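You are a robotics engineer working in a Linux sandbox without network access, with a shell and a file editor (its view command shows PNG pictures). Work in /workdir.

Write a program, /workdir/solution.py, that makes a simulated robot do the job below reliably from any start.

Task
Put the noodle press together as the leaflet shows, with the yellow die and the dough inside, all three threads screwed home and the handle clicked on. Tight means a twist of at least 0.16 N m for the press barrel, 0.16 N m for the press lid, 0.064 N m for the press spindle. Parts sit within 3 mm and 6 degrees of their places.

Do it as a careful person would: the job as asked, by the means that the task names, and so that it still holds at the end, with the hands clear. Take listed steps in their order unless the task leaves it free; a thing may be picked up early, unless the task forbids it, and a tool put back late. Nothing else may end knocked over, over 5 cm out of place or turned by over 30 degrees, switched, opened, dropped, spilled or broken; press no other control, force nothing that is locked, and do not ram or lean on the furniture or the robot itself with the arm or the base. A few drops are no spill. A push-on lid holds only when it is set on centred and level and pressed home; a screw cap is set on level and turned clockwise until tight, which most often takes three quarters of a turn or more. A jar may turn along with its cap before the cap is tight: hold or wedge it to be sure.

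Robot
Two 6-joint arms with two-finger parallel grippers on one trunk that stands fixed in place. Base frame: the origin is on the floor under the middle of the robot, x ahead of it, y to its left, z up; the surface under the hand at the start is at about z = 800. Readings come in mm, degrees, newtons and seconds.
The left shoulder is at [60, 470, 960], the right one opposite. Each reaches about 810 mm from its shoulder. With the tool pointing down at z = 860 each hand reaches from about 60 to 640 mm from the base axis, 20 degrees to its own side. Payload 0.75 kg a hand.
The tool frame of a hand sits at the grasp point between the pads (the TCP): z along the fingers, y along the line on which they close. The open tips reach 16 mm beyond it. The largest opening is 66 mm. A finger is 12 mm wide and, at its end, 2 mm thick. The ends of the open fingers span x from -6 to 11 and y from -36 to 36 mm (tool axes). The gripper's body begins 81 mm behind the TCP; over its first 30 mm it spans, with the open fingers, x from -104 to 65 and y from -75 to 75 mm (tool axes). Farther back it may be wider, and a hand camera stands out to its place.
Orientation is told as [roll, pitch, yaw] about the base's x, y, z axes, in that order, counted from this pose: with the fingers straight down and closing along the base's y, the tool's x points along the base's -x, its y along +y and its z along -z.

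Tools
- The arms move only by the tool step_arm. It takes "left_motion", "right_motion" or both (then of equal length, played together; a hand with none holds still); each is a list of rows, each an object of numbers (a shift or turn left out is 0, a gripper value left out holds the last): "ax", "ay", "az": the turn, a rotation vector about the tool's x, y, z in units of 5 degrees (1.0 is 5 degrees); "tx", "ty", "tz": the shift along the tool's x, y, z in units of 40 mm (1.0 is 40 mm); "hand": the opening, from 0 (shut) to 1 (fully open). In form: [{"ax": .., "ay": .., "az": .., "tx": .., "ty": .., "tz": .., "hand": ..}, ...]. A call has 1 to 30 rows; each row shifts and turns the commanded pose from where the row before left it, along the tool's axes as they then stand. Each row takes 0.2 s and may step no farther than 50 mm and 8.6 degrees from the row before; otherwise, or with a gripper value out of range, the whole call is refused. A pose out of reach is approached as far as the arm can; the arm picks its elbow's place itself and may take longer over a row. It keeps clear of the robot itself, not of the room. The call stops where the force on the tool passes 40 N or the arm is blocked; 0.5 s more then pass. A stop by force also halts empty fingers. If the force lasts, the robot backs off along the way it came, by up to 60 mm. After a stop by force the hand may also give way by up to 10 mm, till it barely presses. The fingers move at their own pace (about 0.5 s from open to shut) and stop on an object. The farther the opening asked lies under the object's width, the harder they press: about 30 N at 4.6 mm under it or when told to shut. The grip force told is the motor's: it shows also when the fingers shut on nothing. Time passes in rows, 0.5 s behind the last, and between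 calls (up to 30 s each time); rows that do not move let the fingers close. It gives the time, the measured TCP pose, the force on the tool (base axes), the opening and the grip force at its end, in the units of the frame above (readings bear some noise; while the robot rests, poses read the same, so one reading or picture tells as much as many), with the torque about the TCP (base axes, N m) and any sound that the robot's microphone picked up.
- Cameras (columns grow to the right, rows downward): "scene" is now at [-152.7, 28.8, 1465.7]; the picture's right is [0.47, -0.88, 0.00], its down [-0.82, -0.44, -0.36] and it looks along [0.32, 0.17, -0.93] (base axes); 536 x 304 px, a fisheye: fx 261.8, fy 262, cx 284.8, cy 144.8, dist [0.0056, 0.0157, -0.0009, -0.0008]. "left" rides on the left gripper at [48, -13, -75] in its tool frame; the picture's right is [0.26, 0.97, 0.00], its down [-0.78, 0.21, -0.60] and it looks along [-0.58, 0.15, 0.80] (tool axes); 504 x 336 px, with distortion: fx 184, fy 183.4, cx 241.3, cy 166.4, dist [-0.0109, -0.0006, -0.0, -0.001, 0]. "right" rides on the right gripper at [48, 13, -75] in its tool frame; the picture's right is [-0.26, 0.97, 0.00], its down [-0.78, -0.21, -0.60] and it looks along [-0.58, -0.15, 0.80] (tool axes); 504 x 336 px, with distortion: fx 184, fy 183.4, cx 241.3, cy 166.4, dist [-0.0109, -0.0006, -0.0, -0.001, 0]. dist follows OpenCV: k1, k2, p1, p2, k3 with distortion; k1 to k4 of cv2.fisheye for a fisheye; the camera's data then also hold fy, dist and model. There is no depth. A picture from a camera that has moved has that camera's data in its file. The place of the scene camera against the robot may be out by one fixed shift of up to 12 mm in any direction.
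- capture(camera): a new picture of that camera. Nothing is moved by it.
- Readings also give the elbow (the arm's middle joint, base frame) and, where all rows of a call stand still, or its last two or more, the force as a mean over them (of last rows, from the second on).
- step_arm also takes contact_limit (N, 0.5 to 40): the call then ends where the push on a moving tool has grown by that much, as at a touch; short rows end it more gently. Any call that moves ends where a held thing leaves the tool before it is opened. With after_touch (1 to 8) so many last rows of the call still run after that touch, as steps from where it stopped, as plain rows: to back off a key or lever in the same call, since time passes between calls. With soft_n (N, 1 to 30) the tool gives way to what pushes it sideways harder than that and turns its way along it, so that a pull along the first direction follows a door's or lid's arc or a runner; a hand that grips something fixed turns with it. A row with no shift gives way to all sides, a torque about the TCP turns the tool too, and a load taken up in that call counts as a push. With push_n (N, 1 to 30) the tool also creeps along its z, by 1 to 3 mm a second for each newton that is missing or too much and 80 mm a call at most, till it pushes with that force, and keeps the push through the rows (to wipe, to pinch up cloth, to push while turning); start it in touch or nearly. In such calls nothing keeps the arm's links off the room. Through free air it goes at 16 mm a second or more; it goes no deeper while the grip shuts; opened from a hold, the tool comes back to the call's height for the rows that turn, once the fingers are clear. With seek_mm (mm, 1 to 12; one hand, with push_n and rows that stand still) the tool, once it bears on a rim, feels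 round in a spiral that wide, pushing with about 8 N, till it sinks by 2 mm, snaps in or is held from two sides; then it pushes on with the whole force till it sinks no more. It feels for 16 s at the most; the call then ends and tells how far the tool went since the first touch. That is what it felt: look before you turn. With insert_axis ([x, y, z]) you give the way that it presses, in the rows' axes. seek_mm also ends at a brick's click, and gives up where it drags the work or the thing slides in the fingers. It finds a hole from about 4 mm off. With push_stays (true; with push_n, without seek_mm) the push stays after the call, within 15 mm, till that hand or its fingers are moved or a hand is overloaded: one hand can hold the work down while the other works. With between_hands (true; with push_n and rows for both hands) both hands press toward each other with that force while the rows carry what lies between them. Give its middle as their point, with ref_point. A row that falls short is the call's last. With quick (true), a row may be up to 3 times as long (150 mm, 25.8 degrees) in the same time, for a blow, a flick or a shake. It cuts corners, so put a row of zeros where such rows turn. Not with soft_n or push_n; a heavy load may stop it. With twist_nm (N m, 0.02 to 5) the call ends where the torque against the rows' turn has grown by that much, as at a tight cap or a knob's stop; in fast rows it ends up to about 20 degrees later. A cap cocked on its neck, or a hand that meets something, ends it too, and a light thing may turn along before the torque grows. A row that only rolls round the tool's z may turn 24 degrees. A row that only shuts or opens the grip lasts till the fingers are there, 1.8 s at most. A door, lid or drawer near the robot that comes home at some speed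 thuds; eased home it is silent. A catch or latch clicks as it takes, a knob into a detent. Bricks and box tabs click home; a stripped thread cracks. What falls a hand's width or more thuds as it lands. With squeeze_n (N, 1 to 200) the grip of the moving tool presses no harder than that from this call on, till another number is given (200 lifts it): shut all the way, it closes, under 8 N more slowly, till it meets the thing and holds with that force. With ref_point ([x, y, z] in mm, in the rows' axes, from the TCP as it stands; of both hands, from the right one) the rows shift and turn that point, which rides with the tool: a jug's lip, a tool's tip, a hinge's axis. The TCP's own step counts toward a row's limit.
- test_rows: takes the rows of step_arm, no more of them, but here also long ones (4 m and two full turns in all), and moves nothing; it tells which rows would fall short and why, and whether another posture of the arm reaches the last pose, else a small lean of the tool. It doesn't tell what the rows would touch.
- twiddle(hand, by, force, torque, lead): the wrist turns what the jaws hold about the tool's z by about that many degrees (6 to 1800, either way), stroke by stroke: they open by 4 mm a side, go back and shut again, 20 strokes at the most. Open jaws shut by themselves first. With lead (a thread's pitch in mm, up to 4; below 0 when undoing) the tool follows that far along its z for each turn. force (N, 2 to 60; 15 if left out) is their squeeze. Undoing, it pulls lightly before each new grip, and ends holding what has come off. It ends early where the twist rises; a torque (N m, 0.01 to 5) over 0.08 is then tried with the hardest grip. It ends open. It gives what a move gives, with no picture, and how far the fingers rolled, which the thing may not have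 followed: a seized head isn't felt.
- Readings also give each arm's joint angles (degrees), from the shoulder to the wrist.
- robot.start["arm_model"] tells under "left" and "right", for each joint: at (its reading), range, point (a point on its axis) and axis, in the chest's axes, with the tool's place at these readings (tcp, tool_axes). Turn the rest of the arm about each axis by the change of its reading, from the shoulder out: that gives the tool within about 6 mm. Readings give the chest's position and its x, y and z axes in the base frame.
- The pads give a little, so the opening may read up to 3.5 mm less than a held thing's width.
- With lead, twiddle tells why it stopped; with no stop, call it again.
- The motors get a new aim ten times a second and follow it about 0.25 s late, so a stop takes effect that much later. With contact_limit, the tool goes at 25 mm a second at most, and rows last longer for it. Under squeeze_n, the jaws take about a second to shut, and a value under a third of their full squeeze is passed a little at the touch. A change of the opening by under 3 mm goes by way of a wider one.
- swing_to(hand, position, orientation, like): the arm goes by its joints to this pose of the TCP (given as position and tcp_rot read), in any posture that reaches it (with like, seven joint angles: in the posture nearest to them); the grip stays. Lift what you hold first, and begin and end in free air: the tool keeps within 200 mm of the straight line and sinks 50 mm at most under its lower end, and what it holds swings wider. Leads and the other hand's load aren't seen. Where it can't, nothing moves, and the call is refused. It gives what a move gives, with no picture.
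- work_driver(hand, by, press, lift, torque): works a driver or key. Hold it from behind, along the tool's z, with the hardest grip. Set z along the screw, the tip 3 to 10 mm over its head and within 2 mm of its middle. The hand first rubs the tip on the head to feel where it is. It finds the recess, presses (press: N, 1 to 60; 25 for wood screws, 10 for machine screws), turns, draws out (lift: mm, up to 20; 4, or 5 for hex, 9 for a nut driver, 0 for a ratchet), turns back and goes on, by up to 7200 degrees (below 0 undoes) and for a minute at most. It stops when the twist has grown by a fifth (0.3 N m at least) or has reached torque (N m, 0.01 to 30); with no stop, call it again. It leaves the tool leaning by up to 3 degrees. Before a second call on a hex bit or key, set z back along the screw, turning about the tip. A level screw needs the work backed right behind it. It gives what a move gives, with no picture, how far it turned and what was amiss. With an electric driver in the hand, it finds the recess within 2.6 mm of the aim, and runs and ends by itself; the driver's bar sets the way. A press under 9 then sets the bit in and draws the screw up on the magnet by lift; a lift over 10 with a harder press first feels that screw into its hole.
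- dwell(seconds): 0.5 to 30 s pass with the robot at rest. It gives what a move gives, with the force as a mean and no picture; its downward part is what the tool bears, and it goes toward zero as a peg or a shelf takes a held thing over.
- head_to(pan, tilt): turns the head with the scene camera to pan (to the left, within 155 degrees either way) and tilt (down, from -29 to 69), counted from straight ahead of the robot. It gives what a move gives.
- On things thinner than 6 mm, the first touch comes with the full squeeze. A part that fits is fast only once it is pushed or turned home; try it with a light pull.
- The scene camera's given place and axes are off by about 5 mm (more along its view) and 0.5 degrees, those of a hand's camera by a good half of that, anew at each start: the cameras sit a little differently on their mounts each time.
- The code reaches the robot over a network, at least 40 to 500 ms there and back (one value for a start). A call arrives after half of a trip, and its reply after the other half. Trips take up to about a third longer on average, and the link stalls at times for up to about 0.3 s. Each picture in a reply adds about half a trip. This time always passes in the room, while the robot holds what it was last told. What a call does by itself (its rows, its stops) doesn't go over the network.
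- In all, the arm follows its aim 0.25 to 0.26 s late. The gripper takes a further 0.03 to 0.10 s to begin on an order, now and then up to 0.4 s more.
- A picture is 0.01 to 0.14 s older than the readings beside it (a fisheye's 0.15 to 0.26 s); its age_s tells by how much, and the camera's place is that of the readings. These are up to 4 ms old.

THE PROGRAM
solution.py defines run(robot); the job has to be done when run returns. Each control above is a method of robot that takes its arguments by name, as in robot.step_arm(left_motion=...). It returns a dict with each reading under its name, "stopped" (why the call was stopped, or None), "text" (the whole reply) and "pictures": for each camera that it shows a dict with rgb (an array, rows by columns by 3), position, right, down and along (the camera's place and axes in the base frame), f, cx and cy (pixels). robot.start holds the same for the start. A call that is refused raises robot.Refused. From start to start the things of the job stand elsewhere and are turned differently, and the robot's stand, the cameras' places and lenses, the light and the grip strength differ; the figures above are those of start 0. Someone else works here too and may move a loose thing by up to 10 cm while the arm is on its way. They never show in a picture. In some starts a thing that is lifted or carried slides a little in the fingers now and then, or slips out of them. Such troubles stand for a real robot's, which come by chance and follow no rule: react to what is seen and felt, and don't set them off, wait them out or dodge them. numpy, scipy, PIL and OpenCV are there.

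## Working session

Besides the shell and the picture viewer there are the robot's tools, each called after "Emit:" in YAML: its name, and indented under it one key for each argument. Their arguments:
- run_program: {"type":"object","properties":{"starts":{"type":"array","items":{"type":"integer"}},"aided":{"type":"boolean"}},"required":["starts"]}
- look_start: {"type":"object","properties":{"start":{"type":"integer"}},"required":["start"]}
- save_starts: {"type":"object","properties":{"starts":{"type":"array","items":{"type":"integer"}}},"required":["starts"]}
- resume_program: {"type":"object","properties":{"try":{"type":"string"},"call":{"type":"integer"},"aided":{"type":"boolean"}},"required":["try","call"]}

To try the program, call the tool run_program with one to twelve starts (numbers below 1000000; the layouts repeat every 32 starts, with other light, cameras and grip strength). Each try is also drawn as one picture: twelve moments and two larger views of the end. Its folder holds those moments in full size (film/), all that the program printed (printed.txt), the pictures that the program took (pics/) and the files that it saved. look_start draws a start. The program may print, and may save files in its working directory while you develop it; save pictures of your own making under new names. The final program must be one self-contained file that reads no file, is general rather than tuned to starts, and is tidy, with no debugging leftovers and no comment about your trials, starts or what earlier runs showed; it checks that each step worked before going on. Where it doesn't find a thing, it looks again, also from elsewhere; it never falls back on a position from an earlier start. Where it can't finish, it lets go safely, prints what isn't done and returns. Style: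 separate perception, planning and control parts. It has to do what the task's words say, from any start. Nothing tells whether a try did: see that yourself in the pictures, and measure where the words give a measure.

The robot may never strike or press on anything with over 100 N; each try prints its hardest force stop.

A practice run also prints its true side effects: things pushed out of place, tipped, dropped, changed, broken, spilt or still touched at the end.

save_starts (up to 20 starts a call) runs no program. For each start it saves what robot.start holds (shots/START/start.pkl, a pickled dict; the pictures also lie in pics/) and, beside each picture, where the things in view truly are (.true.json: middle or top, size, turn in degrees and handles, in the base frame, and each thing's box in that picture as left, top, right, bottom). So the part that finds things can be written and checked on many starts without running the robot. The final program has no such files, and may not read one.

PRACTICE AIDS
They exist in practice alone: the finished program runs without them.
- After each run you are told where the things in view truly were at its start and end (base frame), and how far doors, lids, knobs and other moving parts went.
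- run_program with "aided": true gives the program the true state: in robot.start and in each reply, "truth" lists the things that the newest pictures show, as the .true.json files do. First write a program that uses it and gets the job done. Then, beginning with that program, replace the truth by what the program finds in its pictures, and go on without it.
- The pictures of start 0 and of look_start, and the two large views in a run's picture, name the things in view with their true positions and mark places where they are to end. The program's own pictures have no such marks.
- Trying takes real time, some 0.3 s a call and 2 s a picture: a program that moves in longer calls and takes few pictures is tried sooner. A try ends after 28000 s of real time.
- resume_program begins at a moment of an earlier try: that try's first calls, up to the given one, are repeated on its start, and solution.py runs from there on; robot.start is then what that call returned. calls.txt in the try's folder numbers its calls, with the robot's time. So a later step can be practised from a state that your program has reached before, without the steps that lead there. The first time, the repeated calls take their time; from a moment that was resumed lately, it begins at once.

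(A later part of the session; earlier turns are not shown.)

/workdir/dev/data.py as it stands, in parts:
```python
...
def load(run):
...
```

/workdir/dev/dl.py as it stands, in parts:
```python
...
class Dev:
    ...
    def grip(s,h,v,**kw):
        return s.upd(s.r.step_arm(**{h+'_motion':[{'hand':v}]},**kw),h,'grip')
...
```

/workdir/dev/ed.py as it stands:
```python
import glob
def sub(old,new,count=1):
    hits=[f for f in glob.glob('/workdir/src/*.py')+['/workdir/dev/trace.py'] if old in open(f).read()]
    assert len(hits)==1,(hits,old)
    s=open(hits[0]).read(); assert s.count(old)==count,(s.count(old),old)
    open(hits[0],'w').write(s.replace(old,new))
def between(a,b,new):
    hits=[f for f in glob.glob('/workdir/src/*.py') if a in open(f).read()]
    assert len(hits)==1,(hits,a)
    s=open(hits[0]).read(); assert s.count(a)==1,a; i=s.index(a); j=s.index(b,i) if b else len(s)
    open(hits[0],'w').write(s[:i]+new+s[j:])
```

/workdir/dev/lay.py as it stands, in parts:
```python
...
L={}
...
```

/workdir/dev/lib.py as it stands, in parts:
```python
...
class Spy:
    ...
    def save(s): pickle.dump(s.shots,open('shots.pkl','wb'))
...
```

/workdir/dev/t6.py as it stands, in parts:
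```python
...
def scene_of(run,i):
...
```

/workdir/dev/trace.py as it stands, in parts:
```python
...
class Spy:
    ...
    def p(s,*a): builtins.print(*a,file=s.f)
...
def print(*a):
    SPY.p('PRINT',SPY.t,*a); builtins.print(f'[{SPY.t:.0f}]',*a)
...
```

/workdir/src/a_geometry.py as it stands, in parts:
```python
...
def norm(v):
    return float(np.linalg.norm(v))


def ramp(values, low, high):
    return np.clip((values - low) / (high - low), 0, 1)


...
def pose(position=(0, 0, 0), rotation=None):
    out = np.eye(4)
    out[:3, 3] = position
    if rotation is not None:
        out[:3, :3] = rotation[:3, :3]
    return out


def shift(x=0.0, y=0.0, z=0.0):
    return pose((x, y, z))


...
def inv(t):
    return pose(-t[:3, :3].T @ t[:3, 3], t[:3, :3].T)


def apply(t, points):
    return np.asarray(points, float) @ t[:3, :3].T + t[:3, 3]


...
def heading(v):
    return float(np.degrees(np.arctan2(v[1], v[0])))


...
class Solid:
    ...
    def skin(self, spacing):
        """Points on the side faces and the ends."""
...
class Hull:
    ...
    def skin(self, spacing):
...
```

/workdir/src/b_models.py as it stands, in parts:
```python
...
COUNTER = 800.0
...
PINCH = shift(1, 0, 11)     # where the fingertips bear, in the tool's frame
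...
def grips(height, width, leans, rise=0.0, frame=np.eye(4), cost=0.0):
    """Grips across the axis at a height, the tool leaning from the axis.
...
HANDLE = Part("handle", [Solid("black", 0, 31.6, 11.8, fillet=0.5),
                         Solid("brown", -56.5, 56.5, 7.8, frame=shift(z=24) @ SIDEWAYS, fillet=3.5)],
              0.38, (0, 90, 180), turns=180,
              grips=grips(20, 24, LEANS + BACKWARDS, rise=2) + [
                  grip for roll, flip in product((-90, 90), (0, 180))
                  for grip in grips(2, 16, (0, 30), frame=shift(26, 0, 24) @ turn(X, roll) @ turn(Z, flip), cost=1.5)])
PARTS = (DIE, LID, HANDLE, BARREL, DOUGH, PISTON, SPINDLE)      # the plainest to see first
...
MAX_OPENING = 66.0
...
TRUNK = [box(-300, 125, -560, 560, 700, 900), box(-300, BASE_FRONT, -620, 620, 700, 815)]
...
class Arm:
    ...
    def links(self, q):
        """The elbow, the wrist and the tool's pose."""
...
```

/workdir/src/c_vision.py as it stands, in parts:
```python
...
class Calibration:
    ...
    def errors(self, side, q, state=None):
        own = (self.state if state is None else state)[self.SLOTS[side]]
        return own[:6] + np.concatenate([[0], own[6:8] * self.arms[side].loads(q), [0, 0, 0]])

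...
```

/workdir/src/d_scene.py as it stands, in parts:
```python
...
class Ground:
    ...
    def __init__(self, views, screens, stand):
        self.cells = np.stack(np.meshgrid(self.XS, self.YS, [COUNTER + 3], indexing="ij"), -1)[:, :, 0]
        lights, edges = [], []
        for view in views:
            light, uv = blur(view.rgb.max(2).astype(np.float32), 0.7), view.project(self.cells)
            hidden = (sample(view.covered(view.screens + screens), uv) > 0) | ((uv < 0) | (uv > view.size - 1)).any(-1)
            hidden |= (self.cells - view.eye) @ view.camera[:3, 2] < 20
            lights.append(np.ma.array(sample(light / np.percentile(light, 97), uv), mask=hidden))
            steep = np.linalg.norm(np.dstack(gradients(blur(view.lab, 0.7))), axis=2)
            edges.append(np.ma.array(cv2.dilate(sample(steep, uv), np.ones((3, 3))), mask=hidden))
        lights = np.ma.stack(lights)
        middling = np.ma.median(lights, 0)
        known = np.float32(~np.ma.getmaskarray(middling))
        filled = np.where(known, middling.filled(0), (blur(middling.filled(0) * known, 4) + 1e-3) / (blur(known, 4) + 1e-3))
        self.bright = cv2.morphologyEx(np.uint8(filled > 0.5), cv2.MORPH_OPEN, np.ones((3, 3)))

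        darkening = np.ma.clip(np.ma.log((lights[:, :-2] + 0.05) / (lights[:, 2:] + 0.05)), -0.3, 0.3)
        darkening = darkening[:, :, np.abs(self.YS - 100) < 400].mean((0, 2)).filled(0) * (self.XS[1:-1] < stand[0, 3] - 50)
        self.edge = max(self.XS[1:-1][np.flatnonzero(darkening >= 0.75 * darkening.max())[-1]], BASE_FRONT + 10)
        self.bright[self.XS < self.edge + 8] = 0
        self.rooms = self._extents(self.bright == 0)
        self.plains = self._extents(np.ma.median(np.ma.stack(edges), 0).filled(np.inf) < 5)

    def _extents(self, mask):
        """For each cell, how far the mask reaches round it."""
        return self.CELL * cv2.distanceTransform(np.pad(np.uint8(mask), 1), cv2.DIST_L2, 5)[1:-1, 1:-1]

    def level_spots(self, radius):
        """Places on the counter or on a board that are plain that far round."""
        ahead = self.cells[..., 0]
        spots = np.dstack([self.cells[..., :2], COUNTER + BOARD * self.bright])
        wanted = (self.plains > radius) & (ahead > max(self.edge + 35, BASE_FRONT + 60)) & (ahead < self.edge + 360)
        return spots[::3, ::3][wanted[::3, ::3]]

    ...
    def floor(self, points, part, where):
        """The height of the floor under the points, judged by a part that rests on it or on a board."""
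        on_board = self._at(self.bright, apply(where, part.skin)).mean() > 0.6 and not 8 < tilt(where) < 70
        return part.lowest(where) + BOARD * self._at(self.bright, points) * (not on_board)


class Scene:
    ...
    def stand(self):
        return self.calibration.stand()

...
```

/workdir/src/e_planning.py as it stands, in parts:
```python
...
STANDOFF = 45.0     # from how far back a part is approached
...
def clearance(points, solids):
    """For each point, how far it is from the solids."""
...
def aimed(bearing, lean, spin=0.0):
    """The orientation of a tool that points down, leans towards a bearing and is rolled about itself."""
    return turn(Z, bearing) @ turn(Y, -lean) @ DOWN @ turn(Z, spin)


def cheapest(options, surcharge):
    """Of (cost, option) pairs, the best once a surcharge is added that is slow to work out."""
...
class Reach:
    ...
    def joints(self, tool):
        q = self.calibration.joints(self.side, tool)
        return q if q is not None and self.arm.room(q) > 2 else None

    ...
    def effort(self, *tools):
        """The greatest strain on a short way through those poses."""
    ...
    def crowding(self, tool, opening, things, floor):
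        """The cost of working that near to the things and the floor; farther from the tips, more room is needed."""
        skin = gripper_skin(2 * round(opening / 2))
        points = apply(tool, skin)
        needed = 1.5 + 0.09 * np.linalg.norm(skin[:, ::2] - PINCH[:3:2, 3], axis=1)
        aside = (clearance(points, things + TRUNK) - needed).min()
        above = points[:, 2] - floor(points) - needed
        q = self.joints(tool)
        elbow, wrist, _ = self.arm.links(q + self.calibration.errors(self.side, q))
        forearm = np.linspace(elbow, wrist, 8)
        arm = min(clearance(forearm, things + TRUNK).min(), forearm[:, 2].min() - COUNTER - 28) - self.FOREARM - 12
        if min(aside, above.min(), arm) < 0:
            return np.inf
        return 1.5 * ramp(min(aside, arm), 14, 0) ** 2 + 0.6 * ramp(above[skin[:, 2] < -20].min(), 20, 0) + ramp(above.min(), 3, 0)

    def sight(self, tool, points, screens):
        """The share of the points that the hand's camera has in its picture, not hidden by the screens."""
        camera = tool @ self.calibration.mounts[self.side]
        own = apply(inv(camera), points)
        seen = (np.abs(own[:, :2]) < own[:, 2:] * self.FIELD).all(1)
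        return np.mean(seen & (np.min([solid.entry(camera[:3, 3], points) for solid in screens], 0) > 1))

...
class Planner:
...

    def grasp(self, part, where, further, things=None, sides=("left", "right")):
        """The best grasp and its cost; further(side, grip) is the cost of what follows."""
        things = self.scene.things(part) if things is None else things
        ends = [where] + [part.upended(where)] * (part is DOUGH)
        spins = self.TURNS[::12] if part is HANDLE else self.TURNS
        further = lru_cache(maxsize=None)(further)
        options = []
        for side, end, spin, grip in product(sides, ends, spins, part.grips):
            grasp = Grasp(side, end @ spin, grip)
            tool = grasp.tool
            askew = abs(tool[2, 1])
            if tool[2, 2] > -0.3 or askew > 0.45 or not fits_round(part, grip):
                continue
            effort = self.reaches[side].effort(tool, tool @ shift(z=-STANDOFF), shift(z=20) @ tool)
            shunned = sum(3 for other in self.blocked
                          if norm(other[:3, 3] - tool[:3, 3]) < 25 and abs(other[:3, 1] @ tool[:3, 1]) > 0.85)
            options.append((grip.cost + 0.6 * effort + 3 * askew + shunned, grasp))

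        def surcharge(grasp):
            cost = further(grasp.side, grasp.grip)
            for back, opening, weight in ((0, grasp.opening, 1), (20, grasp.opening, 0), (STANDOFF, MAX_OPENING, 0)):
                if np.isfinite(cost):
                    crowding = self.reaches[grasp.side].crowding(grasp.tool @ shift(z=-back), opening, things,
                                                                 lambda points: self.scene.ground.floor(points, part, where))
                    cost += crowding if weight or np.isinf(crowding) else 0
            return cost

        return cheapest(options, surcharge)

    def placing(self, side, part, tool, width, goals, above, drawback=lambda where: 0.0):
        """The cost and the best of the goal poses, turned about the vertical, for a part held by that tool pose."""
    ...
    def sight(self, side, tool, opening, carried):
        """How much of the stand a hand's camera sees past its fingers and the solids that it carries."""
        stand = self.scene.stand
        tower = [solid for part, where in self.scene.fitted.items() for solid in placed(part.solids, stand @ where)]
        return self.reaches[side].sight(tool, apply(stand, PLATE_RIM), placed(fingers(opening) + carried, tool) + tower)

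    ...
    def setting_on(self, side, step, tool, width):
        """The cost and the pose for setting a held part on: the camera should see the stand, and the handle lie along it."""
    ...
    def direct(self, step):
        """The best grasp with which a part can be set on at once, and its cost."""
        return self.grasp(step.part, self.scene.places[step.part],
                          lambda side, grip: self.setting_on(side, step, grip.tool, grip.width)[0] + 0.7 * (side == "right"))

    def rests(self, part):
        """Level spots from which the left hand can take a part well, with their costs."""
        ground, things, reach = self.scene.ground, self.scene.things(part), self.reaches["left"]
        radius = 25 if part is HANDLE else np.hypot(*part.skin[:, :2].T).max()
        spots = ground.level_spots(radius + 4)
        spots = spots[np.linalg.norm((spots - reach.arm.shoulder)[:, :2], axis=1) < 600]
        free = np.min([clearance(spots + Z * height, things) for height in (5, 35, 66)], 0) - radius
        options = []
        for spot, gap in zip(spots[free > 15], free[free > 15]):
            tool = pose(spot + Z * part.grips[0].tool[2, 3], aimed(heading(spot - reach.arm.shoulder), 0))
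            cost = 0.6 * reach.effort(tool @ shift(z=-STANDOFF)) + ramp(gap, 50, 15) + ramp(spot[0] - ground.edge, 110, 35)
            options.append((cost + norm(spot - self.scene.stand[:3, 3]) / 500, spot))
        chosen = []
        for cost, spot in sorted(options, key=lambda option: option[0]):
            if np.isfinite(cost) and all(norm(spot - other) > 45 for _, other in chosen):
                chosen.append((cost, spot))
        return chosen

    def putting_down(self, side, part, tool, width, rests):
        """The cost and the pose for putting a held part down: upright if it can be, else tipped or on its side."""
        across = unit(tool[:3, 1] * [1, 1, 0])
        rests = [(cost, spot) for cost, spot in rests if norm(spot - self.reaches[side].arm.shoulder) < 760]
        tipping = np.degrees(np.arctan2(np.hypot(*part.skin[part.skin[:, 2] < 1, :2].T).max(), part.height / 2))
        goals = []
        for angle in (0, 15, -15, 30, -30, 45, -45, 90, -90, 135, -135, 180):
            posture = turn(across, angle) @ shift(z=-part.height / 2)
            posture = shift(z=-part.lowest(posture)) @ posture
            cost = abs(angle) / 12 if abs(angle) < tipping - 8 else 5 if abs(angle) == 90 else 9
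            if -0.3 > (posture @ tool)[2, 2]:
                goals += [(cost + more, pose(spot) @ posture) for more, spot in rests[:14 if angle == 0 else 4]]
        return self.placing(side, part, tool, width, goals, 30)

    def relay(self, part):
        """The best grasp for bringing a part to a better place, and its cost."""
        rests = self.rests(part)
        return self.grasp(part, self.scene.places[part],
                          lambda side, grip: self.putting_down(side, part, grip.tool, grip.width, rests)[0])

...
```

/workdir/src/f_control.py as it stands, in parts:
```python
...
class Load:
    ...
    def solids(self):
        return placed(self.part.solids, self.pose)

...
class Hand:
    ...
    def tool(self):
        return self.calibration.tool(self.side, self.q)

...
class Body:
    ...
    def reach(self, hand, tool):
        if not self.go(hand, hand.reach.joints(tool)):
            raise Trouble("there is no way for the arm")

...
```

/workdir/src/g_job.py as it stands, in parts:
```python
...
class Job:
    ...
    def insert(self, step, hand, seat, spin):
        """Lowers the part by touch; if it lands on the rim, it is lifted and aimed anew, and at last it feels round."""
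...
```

```bash
cd /workdir/dev; cat lay.py; head -c 3000 tab.txt
```

```text
import json,glob,numpy as np
N={'noodle press stand':'stand','yellow noodle die':'die','dough log':'dough','press piston':'piston','press barrel':'barrel','press lid':'lid','press spindle':'spindle','press handle':'handle'}
L={}
for s in range(32):
    L[s]={}
    for f in glob.glob(f'/workdir/shots/{s}/pics/*true.json'):
        for t in json.load(open(f))['things']:
            if t['name'] in N: L[s][N[t['name']]]=t
if __name__=='__main__':
    for n in N.values():
        a=np.array([L[s][n]['centre'][:2] for s in L if n in L[s]])
        print(n,len(a),a.min(0),a.max(0),' '.join(f"{s}:({L[s][n]['centre'][0]:.0f},{L[s][n]['centre'][1]:.0f})t{L[s][n]['tilt']:.0f}" for s in L if n in L[s] and L[s][n]['tilt']>5))
## noodle press stand
0 [346, 167, 841] [170.0, 144.0, 82.0] -85.0 0 [800.0, 882.0]
1 [455, 198, 841] [170.0, 144.0, 82.0] -88.0 0 [800.0, 882.0]
2 [385, 121, 841] [170.0, 144.0, 82.0] -93.0 0 [800.0, 882.0]
3 [343, 161, 841] [170.0, 144.0, 82.0] -99.0 0 [800.0, 882.0]
4 [435, 70, 841] [170.0, 144.0, 82.0] -90.0 0 [800.0, 882.0]
5 [463, 154, 841] [170.0, 144.0, 82.0] 85.0 0 [800.0, 882.0]
6 [407, 185, 841] [170.0, 144.0, 82.0] -77.0 0 [800.0, 882.0]
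7 [400, 102, 841] [170.0, 144.0, 82.0] -104.0 0 [800.0, 882.0]
8 [339, 65, 841] [170.0, 144.0, 82.0] 5.0 0 [800.0, 882.0]
9 [335, 120, 841] [170.0, 144.0, 82.0] -90.0 0 [800.0, 882.0]
10 [354, 114, 841] [170.0, 144.0, 82.0] 6.0 0 [800.0, 882.0]
11 [301, 62, 841] [170.0, 144.0, 82.0] 98.0 0 [800.0, 882.0]
12 [463, 94, 841] [170.0, 144.0, 82.0] 92.0 0 [800.0, 882.0]
13 [343, 189, 841] [170.0, 144.0, 82.0] 6.0 0 [800.0, 882.0]
14 [486, 59, 841] [170.0, 144.0, 82.0] -96.0 0 [800.0, 882.0]
15 [368, 117, 841] [170.0, 144.0, 82.0] -86.0 0 [800.0, 882.0]
16 [361, 156, 841] [170.0, 144.0, 82.0] -82.0 0 [800.0, 882.0]
17 [358, 49, 841] [170.0, 144.0, 82.0] 0.0 0 [800.0, 882.0]
18 [335, 70, 841] [170.0, 144.0, 82.0] -90.0 0 [800.0, 882.0]
19 [433, 69, 841] [170.0, 144.0, 82.0] 22.0 0 [800.0, 882.0]
20 [428, 70, 841] [170.0, 144.0, 82.0] -91.0 0 [800.0, 882.0]
21 [312, 109, 841] [170.0, 144.0, 82.0] -83.0 0 [800.0, 882.0]
22 [340, 56, 841] [170.0, 144.0, 82.0] -91.0 0 [800.0, 882.0]
23 [421, 56, 841] [170.0, 144.0, 82.0] -8.0 0 [800.0, 882.0]
24 [435, 120, 841] [170.0, 144.0, 82.0] -90.0 0 [800.0, 882.0]
25 [479, 63, 841] [170.0, 144.0, 82.0] -93.0 0 [800.0, 882.0]
26 [335, 120, 841] [170.0, 144.0, 82.0] -90.0 0 [800.0, 882.0]
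27 [318, 169, 841] [170.0, 144.0, 82.0] -46.0 0 [800.0, 882.0]
28 [382, 68, 841] [170.0, 144.0, 82.0] 0.0 0 [800.0, 882.0]
29 [434, 107, 841] [170.0, 144.0, 82.0] -90.0 0 [800.0, 882.0]
30 [468, 54, 841] [170.0, 144.0, 82.0] 16.0 0 [800.0, 882.0]
31 [353, 93, 841] [170.0, 144.0, 82.0] -177.0 0 [800.0, 882.0]
## yellow noodle die
0 [230, 424, 818] [44.0, 44.0, 16.0] -53.0 0 [810.0, 826.0]
1 [460, 578, 808] [44.0, 44.0, 16.0] -80.0 0 [800.0, 816.0]
2 [544, 110, 808] [44.0, 44.0, 16.0] -94.0 0 [800.0, 816.0]
3 [233, 456, 818] [44.0, 44.0, 16.0] 126.0 0 [810.0, 826.0]
4 [470, 435, 818] [44.0, 44.0, 16.0] -12.0 0 [810.0, 826.0]
5 [549, 509, 818] [44.0, 44.0, 16.0] -79.0 0 [810.0, 826.0]
6 [462, 538, 818] [44.0, 44.0, 16.0] 148.0 0 [810.0, 826.0]
7 [370, 536, 808] [44.0, 44.0, 16.0] -168.0 0 [800.0, 816.0]
8 [350, 256, 818] [44.0, 44.0, 16.0] -48.0 0 [810.0, 826.0]
9 [216, 126, 808] [44.0, 44.0, 16.0] 136.0 0 [800.0, 816.0]
10 [376, 432, 818] [44.0, 44.0, 16.0] -60.0 0 [810.0, 826.0]
11 [350, 219, 818] [44.0, 44.0, 16.0] 177.0 0 [810.0, 826.0]
12 [340, 63, 808] [44.0, 44.0, 16.0] 94.0 0 [800.0, 816.0]
13 [213, 371, 813] [44.0, 44.0, 16.0] 96.0 23 [796.0, 829.0]
14 [364, 283, 810] [44.0, 44.0, 16.0] 178.0 8 [799.0, 821.0]
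15 [360, 373, 818] [44.0, 44.0, 16.0] 0.0 0 [810.0, 826.0]
16 [218, 306, 813
```

```bash
cd /workdir/dev; cat > gm.py <<'E'
"""gm.py RUN shot ...: ground maps -> m.png"""
from t6 import *
ims=[]
for run in sys.argv[1:]:
    sc,pl,S=scene_of(run,-1); g=sc.ground
    im=np.zeros(g.bright.shape+(3,),np.uint8); im[g.bright>0]=(110,110,110); im[g.plains>0,1]+=50; im[g.plains>29,2]=255
    im=cv2.resize(im,None,fx=2,fy=2,interpolation=cv2.INTER_NEAREST)
    P=lambda p:(int((p[1]-g.YS[0])/2),int((p[0]-g.XS[0])/2))
    for c,s in pl.rests(HANDLE): cv2.circle(im,P(s),4,(255,255,0),-1)
    for n,w in sc.places.items(): cv2.circle(im,P(w[:3,3]),8,(255,0,0),1)
    cv2.circle(im,P(sc.stand[:3,3]),20,(255,0,0),2)
    for y in(470,-470): cv2.circle(im,P([60,y]),300,(255,255,255),1)
    ims.append(np.ascontiguousarray(im[::-1,::-1]))
from PIL import Image
ims+= [ims[0]*0]*(len(ims)%2)
Image.fromarray(np.vstack([np.hstack(ims[k:k+2]) for k in range(0,len(ims),2)])).save('m.png')
E
OMP_NUM_THREADS=1 python3 gm.py 026_start14 026_start12 026_start18 026_start0; ls ../runs/026_start14*
```

```text
cal.pkl
calls.txt
film
film.png
log.txt
pics
printed.txt
shots.pkl
solution.py
texts.txt
```

View /workdir/dev/m.png

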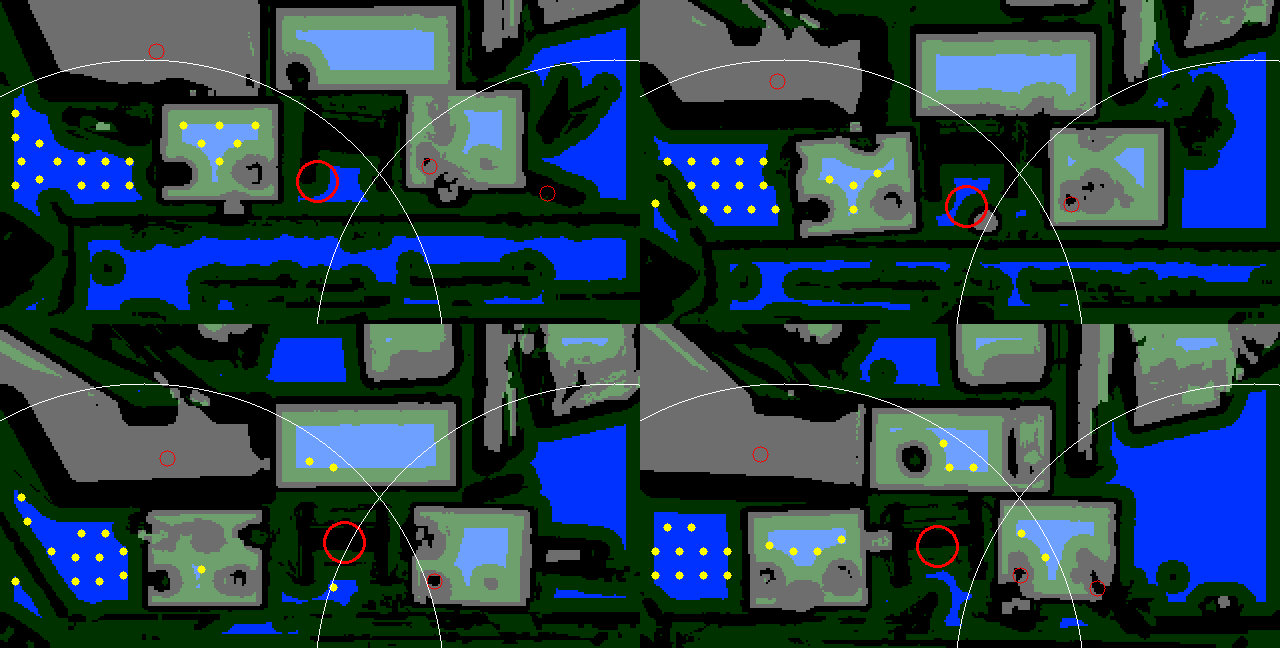

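```bash
cd /workdir/runs; for d in 02[0-6]_*; do echo "$d: $(grep -h -v '^\s*$' $d/printed.txt | cut -c1-70 | head -12 | tr '\n' '|')"; done | cut -c1-420; cat ../dev/trace.py
```

```text
020_start1: 
020_start22: 
020_start26: 
020_start9: 
021_start0: 
021_start10: 
021_start14: 
021_start16: 
021_start2: 
021_start21: 
021_start28: 
021_start29: 
021_start3: 
021_start30: 
021_start4: 
021_start5: 
022_start13: [378] dough: it does not sit right on the press|[407] dough: the fingers did not close on it as they should|[428] dough: the fingers did not close on it as they should|[472] dough: the fingers did not close on it as they should|[514] dough: the dough is not to be seen|[749] dough: the dough is not to be seen|[783] Not done: dough, piston, lid, spindle, handle|
022_start3: [161] die: it is no longer where it was|[438] dough: it does not sit right on the press|[470] dough: the fingers did not close on it as they should|[523] dough: the dough is not to be seen|[582] dough: the dough is not to be seen|[642] dough: the dough is not to be seen|[703] dough: the dough is not to be seen|[733] Not done: dough, piston, lid, spindle, handle|
022_start6: [417] dough: it does not sit right on the press|[445] dough: the fingers did not close on it as they should|[487] dough: the dough is not to be seen|[543] dough: the dough is not to be seen|[600] dough: the dough is not to be seen|[658] dough: the dough is not to be seen|[689] Not done: dough, piston, lid, spindle, handle|
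023_start12: [133] die: there is no way to grasp it|[197] die: there is no room to put it down|[202] die: there is no room to put it down|[205] die: there is no room to put it down|[208] die: there is no room to put it down|[212] die: there is no room to put it down|[216] clearing the hands: there is no room to put it down|[219] clearing the hands: there is no room to put it down|[221] clearing the hands: there is no
023_start13: [383] lid: the fingers met something on the way to it|[405] lid: the fingers met something on the way to it|[757] handle: there is no way to grasp it|[775] handle: there is no way to grasp it|[793] handle: there is no way to grasp it|[812] handle: there is no way to grasp it|[832] handle: there is no way to grasp it|[851] handle: there is no way to grasp it|[870] Not done: handle|
023_start14: [222] barrel: the hand does not get over it to turn it|[225] barrel: the hand does not get over it to turn it|[229] barrel: the hand does not get over it to turn it|[232] barrel: the hand does not get over it to turn it|[235] barrel: the hand does not get over it to turn it|[237] barrel: the hand does not get over it to turn it|[241] Not done: barrel, dough, piston, lid, spindle, handle|
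023_start17: [615] spindle: it does not go on|[642] spindle: it does not go on|[670] spindle: it does not go on|[699] spindle: it does not go on|[726] spindle: it does not go on|[753] spindle: it does not go on|[778] Not done: spindle, handle|
024_start12: [183] barrel: the arm was stopped on its way|[250] barrel: the arm was stopped on its way|[340] barrel: the arm was stopped on its way|[345] barrel: the press is not where it was|[349] barrel: the press is not where it was|[353] barrel: the press is not where it was|[375] Not done: barrel, dough, piston, lid, spindle, handle|
024_start13: [313] dough: it slipped out of the fingers|[916] The press is put together.|
024_start14: [111] die: the fingers met something on the way to it|[814] spindle: the press is not where it was|[819] spindle: the press is not where it was|[823] spindle: the press is not where it was|[828] spindle: the press is not where it was|[832] spindle: the press is not where it was|[836] spindle: the press is not where it was|[860] Not done: spindle, handle|
024_start17: [705] lid: it is not yet tight|[1131] The press is put together.|
024_start3: [1045] The press is put together.|
024_start6: [679] spindle: the arm was stopped on its way|[1010] The press is put together.|
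025_start0: [168] barrel: there is no way to grasp it|[183] barrel: there is no way to grasp it|[196] barrel: there is no way to grasp it|[208] barrel: there is no way to grasp it|[220] barrel: there is no way to grasp it|[232] barrel: there is no way to grasp it|[244] Not done: barrel, dough, piston, lid, spindle, handle|
025_start12: [135] die: it is no longer where it was|[396] dough: it slipped out of the fingers|[710] lid: it does not sit right on the press|[735] lid: it slipped out of the fingers|[964] lid: it does not get into the hand as it should|[1250] lid: it does not get into the hand as it should|[1284] lid: the lid is not to be seen|[1578] lid: it does not get into the hand as it should|[1586] Not done: lid, spindle, hand
025_start14: [228] barrel: the press is not where it was|[239] barrel: the press is not where it was|[245] barrel: the press is not where it was|[252] barrel: the press is not where it was|[258] barrel: the press is not where it was|[265] barrel: the press is not where it was|[269] clearing the hands: there is no room to put it down|[271] clearing the hands: there is no room to put it down|[272] clearing the hands: t
025_start9: [366] piston: the fingers did not close on it as they should|[796] The press is put together.|
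026_start0: [788] spindle: it does not sit right on the press|[841] spindle: the spindle is not to be seen|[898] spindle: the fingers met something on the way to it|[924] spindle: the fingers met something on the way to it|[948] spindle: the fingers met something on the way to it|[974] spindle: the fingers met something on the way to it|[985] Not done: spindle, handle|
026_start12: [715] spindle: the fingers met something on the way to it|[748] spindle: the arm was stopped on its way|[1000] The press is put together.|
026_start14: [416] dough: the arm was stopped on its way|[896] handle: there is no way to grasp it|[909] handle: there is no way to grasp it|[921] handle: there is no way to grasp it|[933] handle: there is no way to grasp it|[944] handle: there is no way to grasp it|[957] handle: there is no way to grasp it|[966] Not done: handle|
026_start18: [508] lid: the fingers met something on the way to it|[933] spindle: the fingers met something on the way to it|[1335] The press is put together.|
# ---- development tracing ----
import pickle,time,os,traceback,builtins
np.set_printoptions(precision=1,suppress=True,linewidth=200)
NAMES={'noodle press stand':'stand','yellow noodle die':'die','dough log':'dough','press piston':'piston','press barrel':'barrel','press lid':'lid','press spindle':'spindle','press handle':'handle'}
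SPY=None
class Spy:
    def __init__(s,robot):
        s._r=robot; s.start=robot.start; s.Refused=robot.Refused; s.f=open('log.txt','w',buffering=1); s.n=0; s.truth={}; s._note(robot.start); s.shots=[]; s.t=0; s.job=None; s.depth=0
    def _note(s,rep):
        for t in rep.get('truth') or []: s.truth[NAMES.get(t['name'],t['name'])]=t
    def p(s,*a): builtins.print(*a,file=s.f)
    def __getattr__(s,name):
        fn=getattr(s._r,name)
        def call(**kw):
            rep=fn(**kw); s._note(rep); s.t=rep.get('t',s.t)
            if name!='test_rows': s.n+=1
            side=kw.get('hand') or ('left' if 'left_motion' in kw else 'right' if 'right_motion' in kw else 'left' if name=='dwell' else None)
            opts={k[:7]:(len(v) if k.endswith('motion') else np.round(v,2).tolist() if isinstance(v,(list,float)) else v) for k,v in kw.items()}
            if name=='twiddle' or 'push_n' in kw: open('texts.txt','a').write(f"#{s.n} {rep['text'][:1500]}\n")
            if side and name!='test_rows':
                ex={k:v for k,v in rep.items() if not k.startswith(('left_','right_','chest','head','left j','right j','stops so','stopped in')) and k not in('text','t','stopped','pictures','truth')}
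                s.p(f'  #{s.n}',rep['t'],name[:4],opts,rep[side+'_position'],rep[side+'_tcp_rot'],'F',rep[side+'_ft_force'],'T',rep[side+'_ft_torque'],'o',rep[side+'_opening'],rep[side+'_finger_force'],rep['stopped'] or '',ex or '')
            elif name=='capture': s.p(f'  #{s.n} capture',kw['camera'],len(s.shots)); s.shots.append(dict(n=s.n,cam=kw['camera'],pic=rep['pictures'][kw['camera']],truth=rep.get('truth'),fits=[]))
            else: s.p(f'  #{s.n}',name,opts)
            return rep
        return call
def print(*a):
    SPY.p('PRINT',SPY.t,*a); builtins.print(f'[{SPY.t:.0f}]',*a)
def TR(part):
    t=SPY.truth.get(part.name)
    return f"T{np.array(t['centre']).astype(int)} t{t['tilt']:.0f} y{t['yaw']:.0f} z{t['foot_top_z'][0]-800:.0f}" if t else ''
def PS(part,w): return f"{part.middle(w)} t{tilt(w):.0f}"
def wrapm(owner,name,after=None,before=None):
    fn=owner[name] if isinstance(owner,dict) else getattr(owner,name)
    def w(*a,**k):
        if before: SPY.p('>',name,before(*a,**k))
        t=time.process_time(); r=fn(*a,**k); t=time.process_time()-t
        if after:
            m=after(r,*a,**k)
            if m is not None: SPY.p(name,m,f'cpu{t:.1f}' if t>.5 else '')
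        return r
    if isinstance(owner,dict): owner[name]=w
    else: setattr(owner,name,w)
def keep(name,solids,w,view=None):
    shot=getattr(view,'shot',None) or SPY.shots[-1]
    shot['fits'].append((name,solids,inv(view.camera)@w))
def _look(r,h):
    r.shot=SPY.shots[-1]; r.shot.update(camera=r.camera,q=h.q,opening=h.opening,tool=h.tool,load=h.load and (h.load.part.name,h.load.pose),places={p.name:w for p,w in SPY.job.scene.places.items()},fitted={p.name:w for p,w in SPY.job.scene.fitted.items()},fast=[p.name for p in SPY.job.scene.fast],stand=SPY.job.scene.stand)
def G(g): return 'none' if g is None else f"{g.side} w{g.grip.width} lean{tilt(g.grip.tool@DOWN):.0f} tool-tilt{tilt(g.tool@DOWN):.0f} hd{heading(g.tool[:3,2]):.0f}"
def _ex(r,part,views,centre,reach,*a,**k):
    if reach==30: return
    for v in views: keep(part.name,part.solids,r.pose,v)
    return f"{part.name} r{reach} s{r.score:.2f} {PS(part,r.pose)} {TR(part)}"
def _refine(r,views,solids,*a,**k):
    who=sys._getframe(2).f_code.co_name
    if who=='pick':
        keep('pick',solids,r.pose,views[-1]); return f"pick n{len(views)} s{r.score:.2f} sh{r.share:.2f} d{offset(a[0],r.pose)}"
import sys
g_=globals()
wrapm(Hand,'look',_look)
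wrapm(g_,'examine',_ex)
wrapm(g_,'refine',_refine)
wrapm(g_,'refit_held',lambda r,v,part,tool,held,*a:(keep('held',part.solids,tool@r.pose,v),f"{part.name} s{r.score:.2f} sh{r.share:.2f} d{offset(held,r.pose)} {PS(part,tool@r.pose)} {TR(part)}")[1])
wrapm(g_,'find_large',lambda r,v,part,*a:f"{part.name} s{r.score:.2f} {r.pose[:3,3]} y{heading(r.pose[:3,0]):.0f}")
wrapm(Scene,'find',lambda r,s,part,*v:f"{part.name} s{r.score:.2f} {PS(part,r.pose)} {TR(part)}")
wrapm(Scene,'find_press',lambda r,s,v,c:(keep('press',s.landmark(),r.pose,v),f"s{r.score:.2f} sh{r.share:.2f} d{offset(s.stand@shift(z=80),r.pose@shift(z=80))} at{s.stand[:2,3]} y{heading(s.stand[:3,0]):.1f} {TR(STAND)}")[1])
wrapm(Scene,'find_on_press',lambda r,s,step,v,seat:(keep('on',step.part.solids,seat@r.pose,v),f"{step.part.name} s{r.score:.2f} sh{r.share:.2f} {r.pose[:3,3]} t{tilt(r.pose):.1f} {TR(step.part)}")[1])
wrapm(Calibration,'observe',lambda r,*a:None if r else 'REJECTED')
wrapm(Ground,'__init__',lambda r,s,*a:f"edge {s.edge}")
wrapm(Reach,'route',lambda r,*a,**k:'NO ROUTE' if r is None else f'{len(r)}' if len(r)>1 else None)
wrapm(Planner,'direct',lambda r,*a:f"{r[0]:.2f} {G(r[1])}")
wrapm(Planner,'relay',lambda r,*a:f"{r[0]:.2f} {G(r[1])}")
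wrapm(Planner,'turning',lambda r,*a:None if r and tilt(r.tool@DOWN)<1 else G(r))
wrapm(Planner,'dragging',lambda r,s,g:None if s.site_cost(s.scene.stand[:3,3])<1 else f"now {s.site_cost(s.scene.stand[:3,3]):.2f} "+('stay' if r is None else f"by {r[1]} {s.site_cost(s.scene.stand[:3,3]+r[1]):.2f} {G(r[0])}"))
wrapm(Planner,'lowest_level',lambda r,*a:f"{r}")
wrapm(Hand,'bears',lambda r,h,w:f'{r} z{h.tool[2,3]:.1f}',before=None)
wrapm(Hand,'approach',lambda r,h,goal:f"{r} {offset(goal,h.tool)}")
wrapm(Job,'lower',lambda r,j,h,w,free,end,*a:f"{r:.1f} (to {end:.0f}) rel{(inv(w)@h.tool@h.load.pose)[:3,3]}")
wrapm(Job,'sight',lambda r,j,h,*a,**k:('' if r.score else 'UNSEEN ')+f"rel{(inv(r.pose)@h.tool@h.load.pose)[:3,3]} t{tilt(inv(r.pose)@h.tool@h.load.pose):.1f}" if h.load else None if r.score else 'UNSEEN')
wrapm(Scene,'track',lambda r,s,part,v,w:"LOST" if r is None else (keep('track',part.solids,r,v),f"{part.name} d{(r-w)[:3,3]} {TR(part)}")[1])
for n_ in ('carry_out','set_on','screw','click'): wrapm(Job,n_,before=lambda j,step,*a:f"{step.part.name} t={SPY.t} cpu={time.process_time():.0f}")
for n_ in ('put_down','recover','release'): wrapm(Job,n_,before=lambda *a:'')
_init=Job.__init__
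def _init2(j,robot): _init(j,robot); SPY.job=j
Job.__init__=_init2
_run=run
def run(robot):
    global SPY
    SPY=Spy(robot)
    try: _run(SPY)
    except Exception: SPY.p(traceback.format_exc()); raise
    finally:
        SPY.p('END t',SPY.t,'cpu',time.process_time())
        for s in SPY.shots: s['fits']=[(n,[dict(so.__dict__) for so in sol],w) for n,sol,w in s['fits']]
        pickle.dump(SPY.shots,open('shots.pkl','wb'))
        if SPY.job:
            c=SPY.job.calibration; pickle.dump(dict(state=c.state,cov=c.covariance,mounts=c.mounts,truth=SPY.truth,start={k:v for k,v in robot.start.items() if k!='pictures'},ground=SPY.job.scene.ground and SPY.job.scene.ground.__dict__),open('cal.pkl','wb'))
```

```bash
cd /workdir/dev; python3 - <<'E'
import json,glob
for s in (14,):
  seen={}
  for f in glob.glob(f'/workdir/shots/{s}/pics/*true.json'):
    for t in json.load(open(f))['things']: seen[t['name']]=t
  for n,t in seen.items(): print(n,{k:v for k,v in t.items() if k in('centre','size','yaw','tilt','foot_top_z')})
print(seen['press handle'])
from lay import L
for n in('handle','spindle'):
  print(n,' '.join(f"{s}:({L[s][n]['centre'][0]:.0f},{L[s][n]['centre'][1]:.0f})y{L[s][n]['yaw']:.0f}" for s in L if n in L[s]))
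E
python3 -c "
from t6 import *
sc,pl,S=scene_of('026_start14',-1); a=pl.reaches['left'].arm; print(a.upper,a.fore,a.hand,a.shoulder,a.low,a.high,a.crank)"
```

```text
noodle press stand {'centre': [486.0, 59.0, 841.0], 'size': [170.0, 144.0, 82.0], 'yaw': -96.0, 'tilt': 0, 'foot_top_z': [800.0, 882.0]}
yellow noodle die {'centre': [364.0, 283.0, 810.0], 'size': [44.0, 44.0, 16.0], 'yaw': 178.0, 'tilt': 8, 'foot_top_z': [799.0, 821.0]}
dough log {'centre': [518.0, 487.0, 825.0], 'size': [41.0, 41.0, 50.0], 'yaw': -19.0, 'tilt': 0, 'foot_top_z': [800.0, 850.0]}
press piston {'centre': [624.0, 157.0, 812.0], 'size': [44.0, 44.0, 24.0], 'yaw': -129.0, 'tilt': 0, 'foot_top_z': [800.0, 824.0]}
press barrel {'centre': [515.0, -351.0, 850.0], 'size': [52.0, 52.0, 100.0], 'yaw': 129.0, 'tilt': 0, 'foot_top_z': [800.0, 900.0]}
press lid {'centre': [396.0, -133.0, 824.0], 'size': [60.0, 60.0, 31.0], 'yaw': 111.0, 'tilt': 19, 'foot_top_z': [797.0, 851.0]}
press spindle {'centre': [496.0, -129.0, 856.0], 'size': [26.0, 26.0, 92.0], 'yaw': 47.0, 'tilt': 0, 'foot_top_z': [810.0, 902.0]}
press handle {'centre': [389.0, -336.0, 816.0], 'size': [113.0, 24.0, 32.0], 'yaw': 71.0, 'tilt': 0, 'foot_top_z': [800.0, 832.0]}
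blue noodle die {'centre': [430.0, 240.0, 818.0], 'size': [44.0, 44.0, 16.0], 'yaw': -90.0, 'tilt': 0, 'foot_top_z': [810.0, 826.0]}
white draining board {'centre': [475.0, 315.0, 805.0], 'size': [230.0, 190.0, 10.0], 'yaw': -90.0, 'tilt': 0, 'foot_top_z': [800.0, 810.0]}
green noodle die {'centre': [430.0, 390.0, 818.0], 'size': [44.0, 44.0, 16.0], 'yaw': -90.0, 'tilt': 0, 'foot_top_z': [810.0, 826.0]}
{'name': 'press handle', 'centre': [389.0, -336.0, 816.0], 'size': [113.0, 24.0, 32.0], 'yaw': 71.0, 'tilt': 0, 'foot_top_z': [800.0, 832.0], 'box': [-30, 83, -23, 94]}
handle 0:(256,-151)y32 1:(311,-148)y100 2:(312,-224)y72 3:(215,37)y104 4:(565,-329)y88 5:(386,-80)y-64 6:(352,-164)y-73 7:(533,52)y-94 8:(260,-246)y-104 9:(252,-273)y-21 10:(251,-210)y137 11:(267,-296)y-165 12:(500,-40)y173 13:(273,-184)y52 14:(389,-336)y71 15:(293,-165)y-79 16:(466,-212)y80 17:(307,-349)y-19 18:(433,-216)y104 19:(418,-176)y-126 20:(351,-192)y-155 21:(360,-292)y152 22:(276,-261)y51 23:(431,-270)y94 24:(309,-195)y-95 25:(381,-220)y-98 26:(252,-205)y-96 27:(329,-148)y-67 28:(440,-172)y20 29:(354,-112)y68 30:(528,-307)y-74 31:(335,-142)y-57
spindle 0:(232,177)y-171 1:(387,67)y-150 2:(257,-65)y24 3:(498,187)y-5 4:(326,24)y-40 5:(463,-129)y-152 6:(609,-41)y-93 7:(541,180)y7 8:(417,-218)y-127 9:(448,47)y-133 10:(366,-89)y-155 11:(363,-204)y144 12:(487,-154)y-170 13:(239,74)y-150 14:(496,-129)y47 15:(494,-164)y-143 16:(232,123)y-146 17:(350,-260)y-98 18:(227,-95)y-48 19:(360,-67)y-79 20:(320,47)y-3 21:(216,-193)y143 22:(539,19)y163 23:(487,-74)y-73 24:(489,240)y-96 25:(365,-13)y-3 26:(566,121)y-23 27:(221,-122)y135 28:(278,-327)y-37 29:(318,172)y124 30:(457,-166)y92 31:(257,-184)y28
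305.8317184335202 300.00059999940004 199.722282182034 [ 60. 470. 960.] [-175. -104.    2. -175. -105. -175.] [175.  70. 178. 175. 126. 175.] 11.229529777379508
```

```bash
cd /workdir; cat > /tmp/e1.py <<'E'
import sys; sys.path.insert(0,'/workdir/dev')
from ed import *
between('''        needed = 1.5 + 0.09 * np.linalg.norm(skin[:, ::2]''','''    def sight(self, tool, points, screens):''','''        needed = 1.5 + 0.09 * np.linalg.norm(skin[:, ::2] - PINCH[:3:2, 3], axis=1)
        aside, above = clearance(points, things + TRUNK), points[:, 2] - floor(points)
        q = self.joints(tool)
        elbow, wrist, _ = self.arm.links(q + self.calibration.errors(self.side, q))
        forearm = np.linspace(elbow, wrist, 8)
        arm = min(clearance(forearm, things + TRUNK).min(), forearm[:, 2].min() - COUNTER - 28) - self.FOREARM - 12
        share = (np.minimum(aside, above) / needed).min()
        if share < 0.3 or arm < 0:
            return np.inf
        aside, above = min((aside - needed).min(), arm), above - needed
        return (1.5 * ramp(aside, 14, 0) ** 2 + 0.6 * ramp(above[skin[:, 2] < -20].min(), 20, 0) + ramp(above.min(), 3, 0)
                + (share < 1) * (3 + 8 * (1 - share)))

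''')
between('''            cost = further(grasp.side, grasp.grip)
''','''        return cheapest(options, surcharge)

    def placing(''','''            cost = 0.0
            for back, wider, excused in ((0, 0, 0), (20, 0, 3), (STANDOFF, 12, 3)):
                if np.isfinite(cost):
                    cost = max(cost, self.reaches[grasp.side].crowding(
                        grasp.tool @ shift(z=-back), min(grasp.opening + wider, MAX_OPENING), things,
                        lambda points: self.scene.ground.floor(points, part, where)) - excused)
            return cost + further(grasp.side, grasp.grip) if np.isfinite(cost) else cost

''')
sub('''    def grasp(self, part, where, further, things=None, sides=("left", "right")):
        """The best grasp and its cost; further(side, grip) is the cost of what follows."""
        things = self.scene.things(part) if things is None else things
''','''    def grasp(self, part, further):
        """The best grasp on a loose part and its cost; further(side, grip) is the cost of what follows."""
        where, things = self.scene.places[part], self.scene.things(part)
''')
sub('product(sides, ends, spins, part.grips)','product(self.reaches, ends, spins, part.grips)')
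sub('''        return self.grasp(step.part, self.scene.places[step.part],
                          lambda side, grip: self.setting_on(side, step, grip.tool, grip.width)[0] + 0.7 * (side == "right"))''',
'''        return self.grasp(step.part,
                          lambda side, grip: self.setting_on(side, step, grip.tool, grip.width)[0] + 0.7 * (side == "right"))''')
sub('''        return self.grasp(part, self.scene.places[part],
                          lambda side, grip: self.putting_down(side, part, grip.tool, grip.width, rests)[0])''',
'''        return self.grasp(part, lambda side, grip: self.putting_down(side, part, grip.tool, grip.width, rests)[0])''')
sub('askew > 0.45 or','askew > 0.72 or')
sub('0.6 * effort + 3 * askew + shunned','0.6 * effort + 3 * askew + 4 * ramp(askew, 0.4, 0.7) + shunned')
between('''        radius = 25 if part is HANDLE''','''        chosen = []''','''        radius = np.hypot(*part.solids[0].skin(7)[:, :2].T).max() + 6 * (part is HANDLE)
        spots = ground.level_spots(max(radius, 18) + 4)
        spots = spots[np.linalg.norm((spots - reach.arm.shoulder)[:, :2], axis=1) < 720]
        free = np.min([clearance(spots + Z * height, things) for height in (5, 35, 66)], 0) - radius
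        options = []
        for spot, gap in zip(spots[free > 15], free[free > 15]):
            pinch, bearing = spot + Z * apply(part.grips[0].tool, PINCH[:3, 3])[2], heading(spot - reach.arm.shoulder)
            cost = min(0.6 * reach.effort(pose(pinch, aimed(bearing, lean)) @ inv(PINCH) @ shift(z=-back), ) + lean / 20
                       for lean in (0, 20, 40) for back in (0,))
            options.append((cost + ramp(gap, 50, 15) + ramp(spot[0] - ground.edge, 110, 35)
                            + norm(spot - self.scene.stand[:3, 3]) / 500, spot))
''')
E
python3 /tmp/e1.py; grep -n "def ramp" -A6 src/a_geometry.py; grep -n "class Solid" -A45 src/a_geometry.py | head -80
```

```text
33:def ramp(values, low, high):
34-    return np.clip((values - low) / (high - low), 0, 1)
35-
36-
37-def rot(vector):
38-    """Rotation matrix of a rotation vector."""
39-    return cv2.Rodrigues(np.radians(np.asarray(vector, float)))[0]
110:class Solid:
111-    """A convex prism along its own z: a cylinder (with a bore and rounded rims, if any) or an extruded polygon."""
112-
113-    def __init__(self, colour, z0, z1, radius=0.0, bore=0.0, polygon=None, frame=None, ribs=False, fillet=0.0):
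114-        self.colour, self.z0, self.z1, self.radius, self.bore, self.fillet = colour, z0, z1, radius, bore, fillet
115-        self.frame = np.eye(4) if frame is None else frame
116-        self.to_own = inv(self.frame)
117-        self.ribs = ribs
118-        self.polygon = None if polygon is None else np.array(polygon, float)
119-        if polygon is not None:
120-            self.sides = np.roll(self.polygon, -1, 0) - self.polygon
121-            self.normals = unit(self.sides[:, ::-1] * [1, -1])
122-            self.levels = (self.normals * self.polygon).sum(1)
123-
124-    @cached_property
125-    def ball(self):
126-        """The middle and the radius of a sphere round the solid."""
127-        across = self.radius or np.linalg.norm(self.polygon, axis=1).max()
128-        return apply(self.frame, Z * (self.z0 + self.z1) / 2), np.hypot(across, (self.z1 - self.z0) / 2)
129-
130-    def _loop(self, spacing, radius):
131-        """Points round the cross-section, and the outward normals there."""
132-        if self.polygon is None:
133-            count = max(10, int(2 * np.pi * radius / spacing))
134-            angles = np.arange(count) * 2 * np.pi / count
135-            normals = np.column_stack([np.cos(angles), np.sin(angles)])
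136-            return normals * radius, normals
137-        lengths = np.linalg.norm(self.sides, axis=1)
138-        ends = np.cumsum(lengths)
139-        along = np.arange(spacing / 2, ends[-1], spacing)
140-        side = np.searchsorted(ends, along)
141-        share = 1 - (ends[side] - along) / lengths[side]
142-        return self.polygon[side] + self.sides[side] * share[:, None], self.normals[side]
143-
144-    def edges(self, eye, spacing):
145-        """Edge samples as seen from the eye: points, tangents, ways off the solid, and shifts due to rounding."""
146-        eye = apply(self.to_own, eye)
147-        found = []
148-        for radius, side in ((self.radius, 1), (self.bore, -1))[:2 if self.bore else 1]:
149-            xy, normals = self._loop(spacing, radius)
150-            flat = np.zeros(len(xy))
151-            tangents = np.column_stack([-normals[:, 1], normals[:, 0], flat])
152-            for z, up in ((self.z0, -1), (self.z1, 1)):
153-                points = np.column_stack([xy, flat + z])
154-                outward = np.column_stack([side * normals, flat + (up if side > 0 else 0)])
155-                rounding = np.zeros_like(points)
```

```bash
cd /workdir; cat > /tmp/e2.py <<'E'
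import sys; sys.path.insert(0,'/workdir/dev')
from ed import *
between('''        radius = np.hypot(*part.solids[0].skin''','''        chosen = []''','''        radius = max(18, *(solid.radius for solid in part.solids))
        spots = ground.level_spots(radius + 4)
        spots = spots[np.linalg.norm((spots - reach.arm.shoulder)[:, :2], axis=1) < 720]
        free = np.min([clearance(spots + Z * height, things) for height in (5, 35, 66)], 0) - radius
        options = []
        for spot, gap in zip(spots[free > 15], free[free > 15]):
            level, bearing = part.grips[0].tool[2, 3], heading(spot - reach.arm.shoulder)
            tools = {lean: pose(spot + Z * level, aimed(bearing, lean)) for lean in (0, 20, 40)}
            cost = min(0.6 * reach.effort(tool, tool @ shift(z=-STANDOFF)) + lean / 20 for lean, tool in tools.items())
            cost += ramp(gap, 55, 15) + ramp(spot[0] - ground.edge, 110, 35) + norm(spot - self.scene.stand[:3, 3]) / 500
            options.append((cost, spot))
''')
sub('''        rests = [(cost, spot) for cost, spot in rests if norm(spot - self.reaches[side].arm.shoulder) < 760]
''','''        spans = [norm(spot - self.reaches[side].arm.shoulder) for _, spot in rests]
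        rests = sorted([(cost + 2 * ramp(span, 600, 760), spot) for (cost, spot), span in zip(rests, spans) if span < 760],
                       key=lambda rest: rest[0])
''')
sub('''                  grip for roll, flip in product((-90, 90), (0, 180))
''','''                  grip for roll, flip in product((-35, 35, -90, 90, -145, 145, 180), (0, 180))
''')
sub('''        self.bright[self.XS < self.edge + 8] = 0
        self.rooms = self._extents(self.bright == 0)
        self.plains = self._extents(np.ma.median(np.ma.stack(edges), 0).filled(np.inf) < 5)
''','''        self.bright[self.XS < self.edge + 8] = 0
        self.plain = np.ma.median(np.ma.stack(edges), 0).filled(np.inf) < 5

    def renew(self, later):
        """Takes over from a later map what has become plain."""
        self.bright[later.plain] = later.bright[later.plain]
        self.plain |= later.plain

    @property
    def rooms(self):
        return self._extents(self.bright == 0)
''')
sub('wanted = (self.plains > radius) &','wanted = (self._extents(self.plain) > radius) &')
E
python3 /tmp/e2.py; grep -n "\.room(" src/*.py | grep -v arm.room
```

```text
src/e_planning.py:249:                                                    lambda points: COUNTER + BOARD * (self.scene.ground.room(points, 1000) < 4))
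src/e_planning.py:390:        rooms = ground.room(feet + shares[:, None, None, None] * ways[:, None], overhang).min(2)
src/e_planning.py:392:        costs += ramp(ground.room(feet + ways[:, None]).min(1), 8, -16)
```

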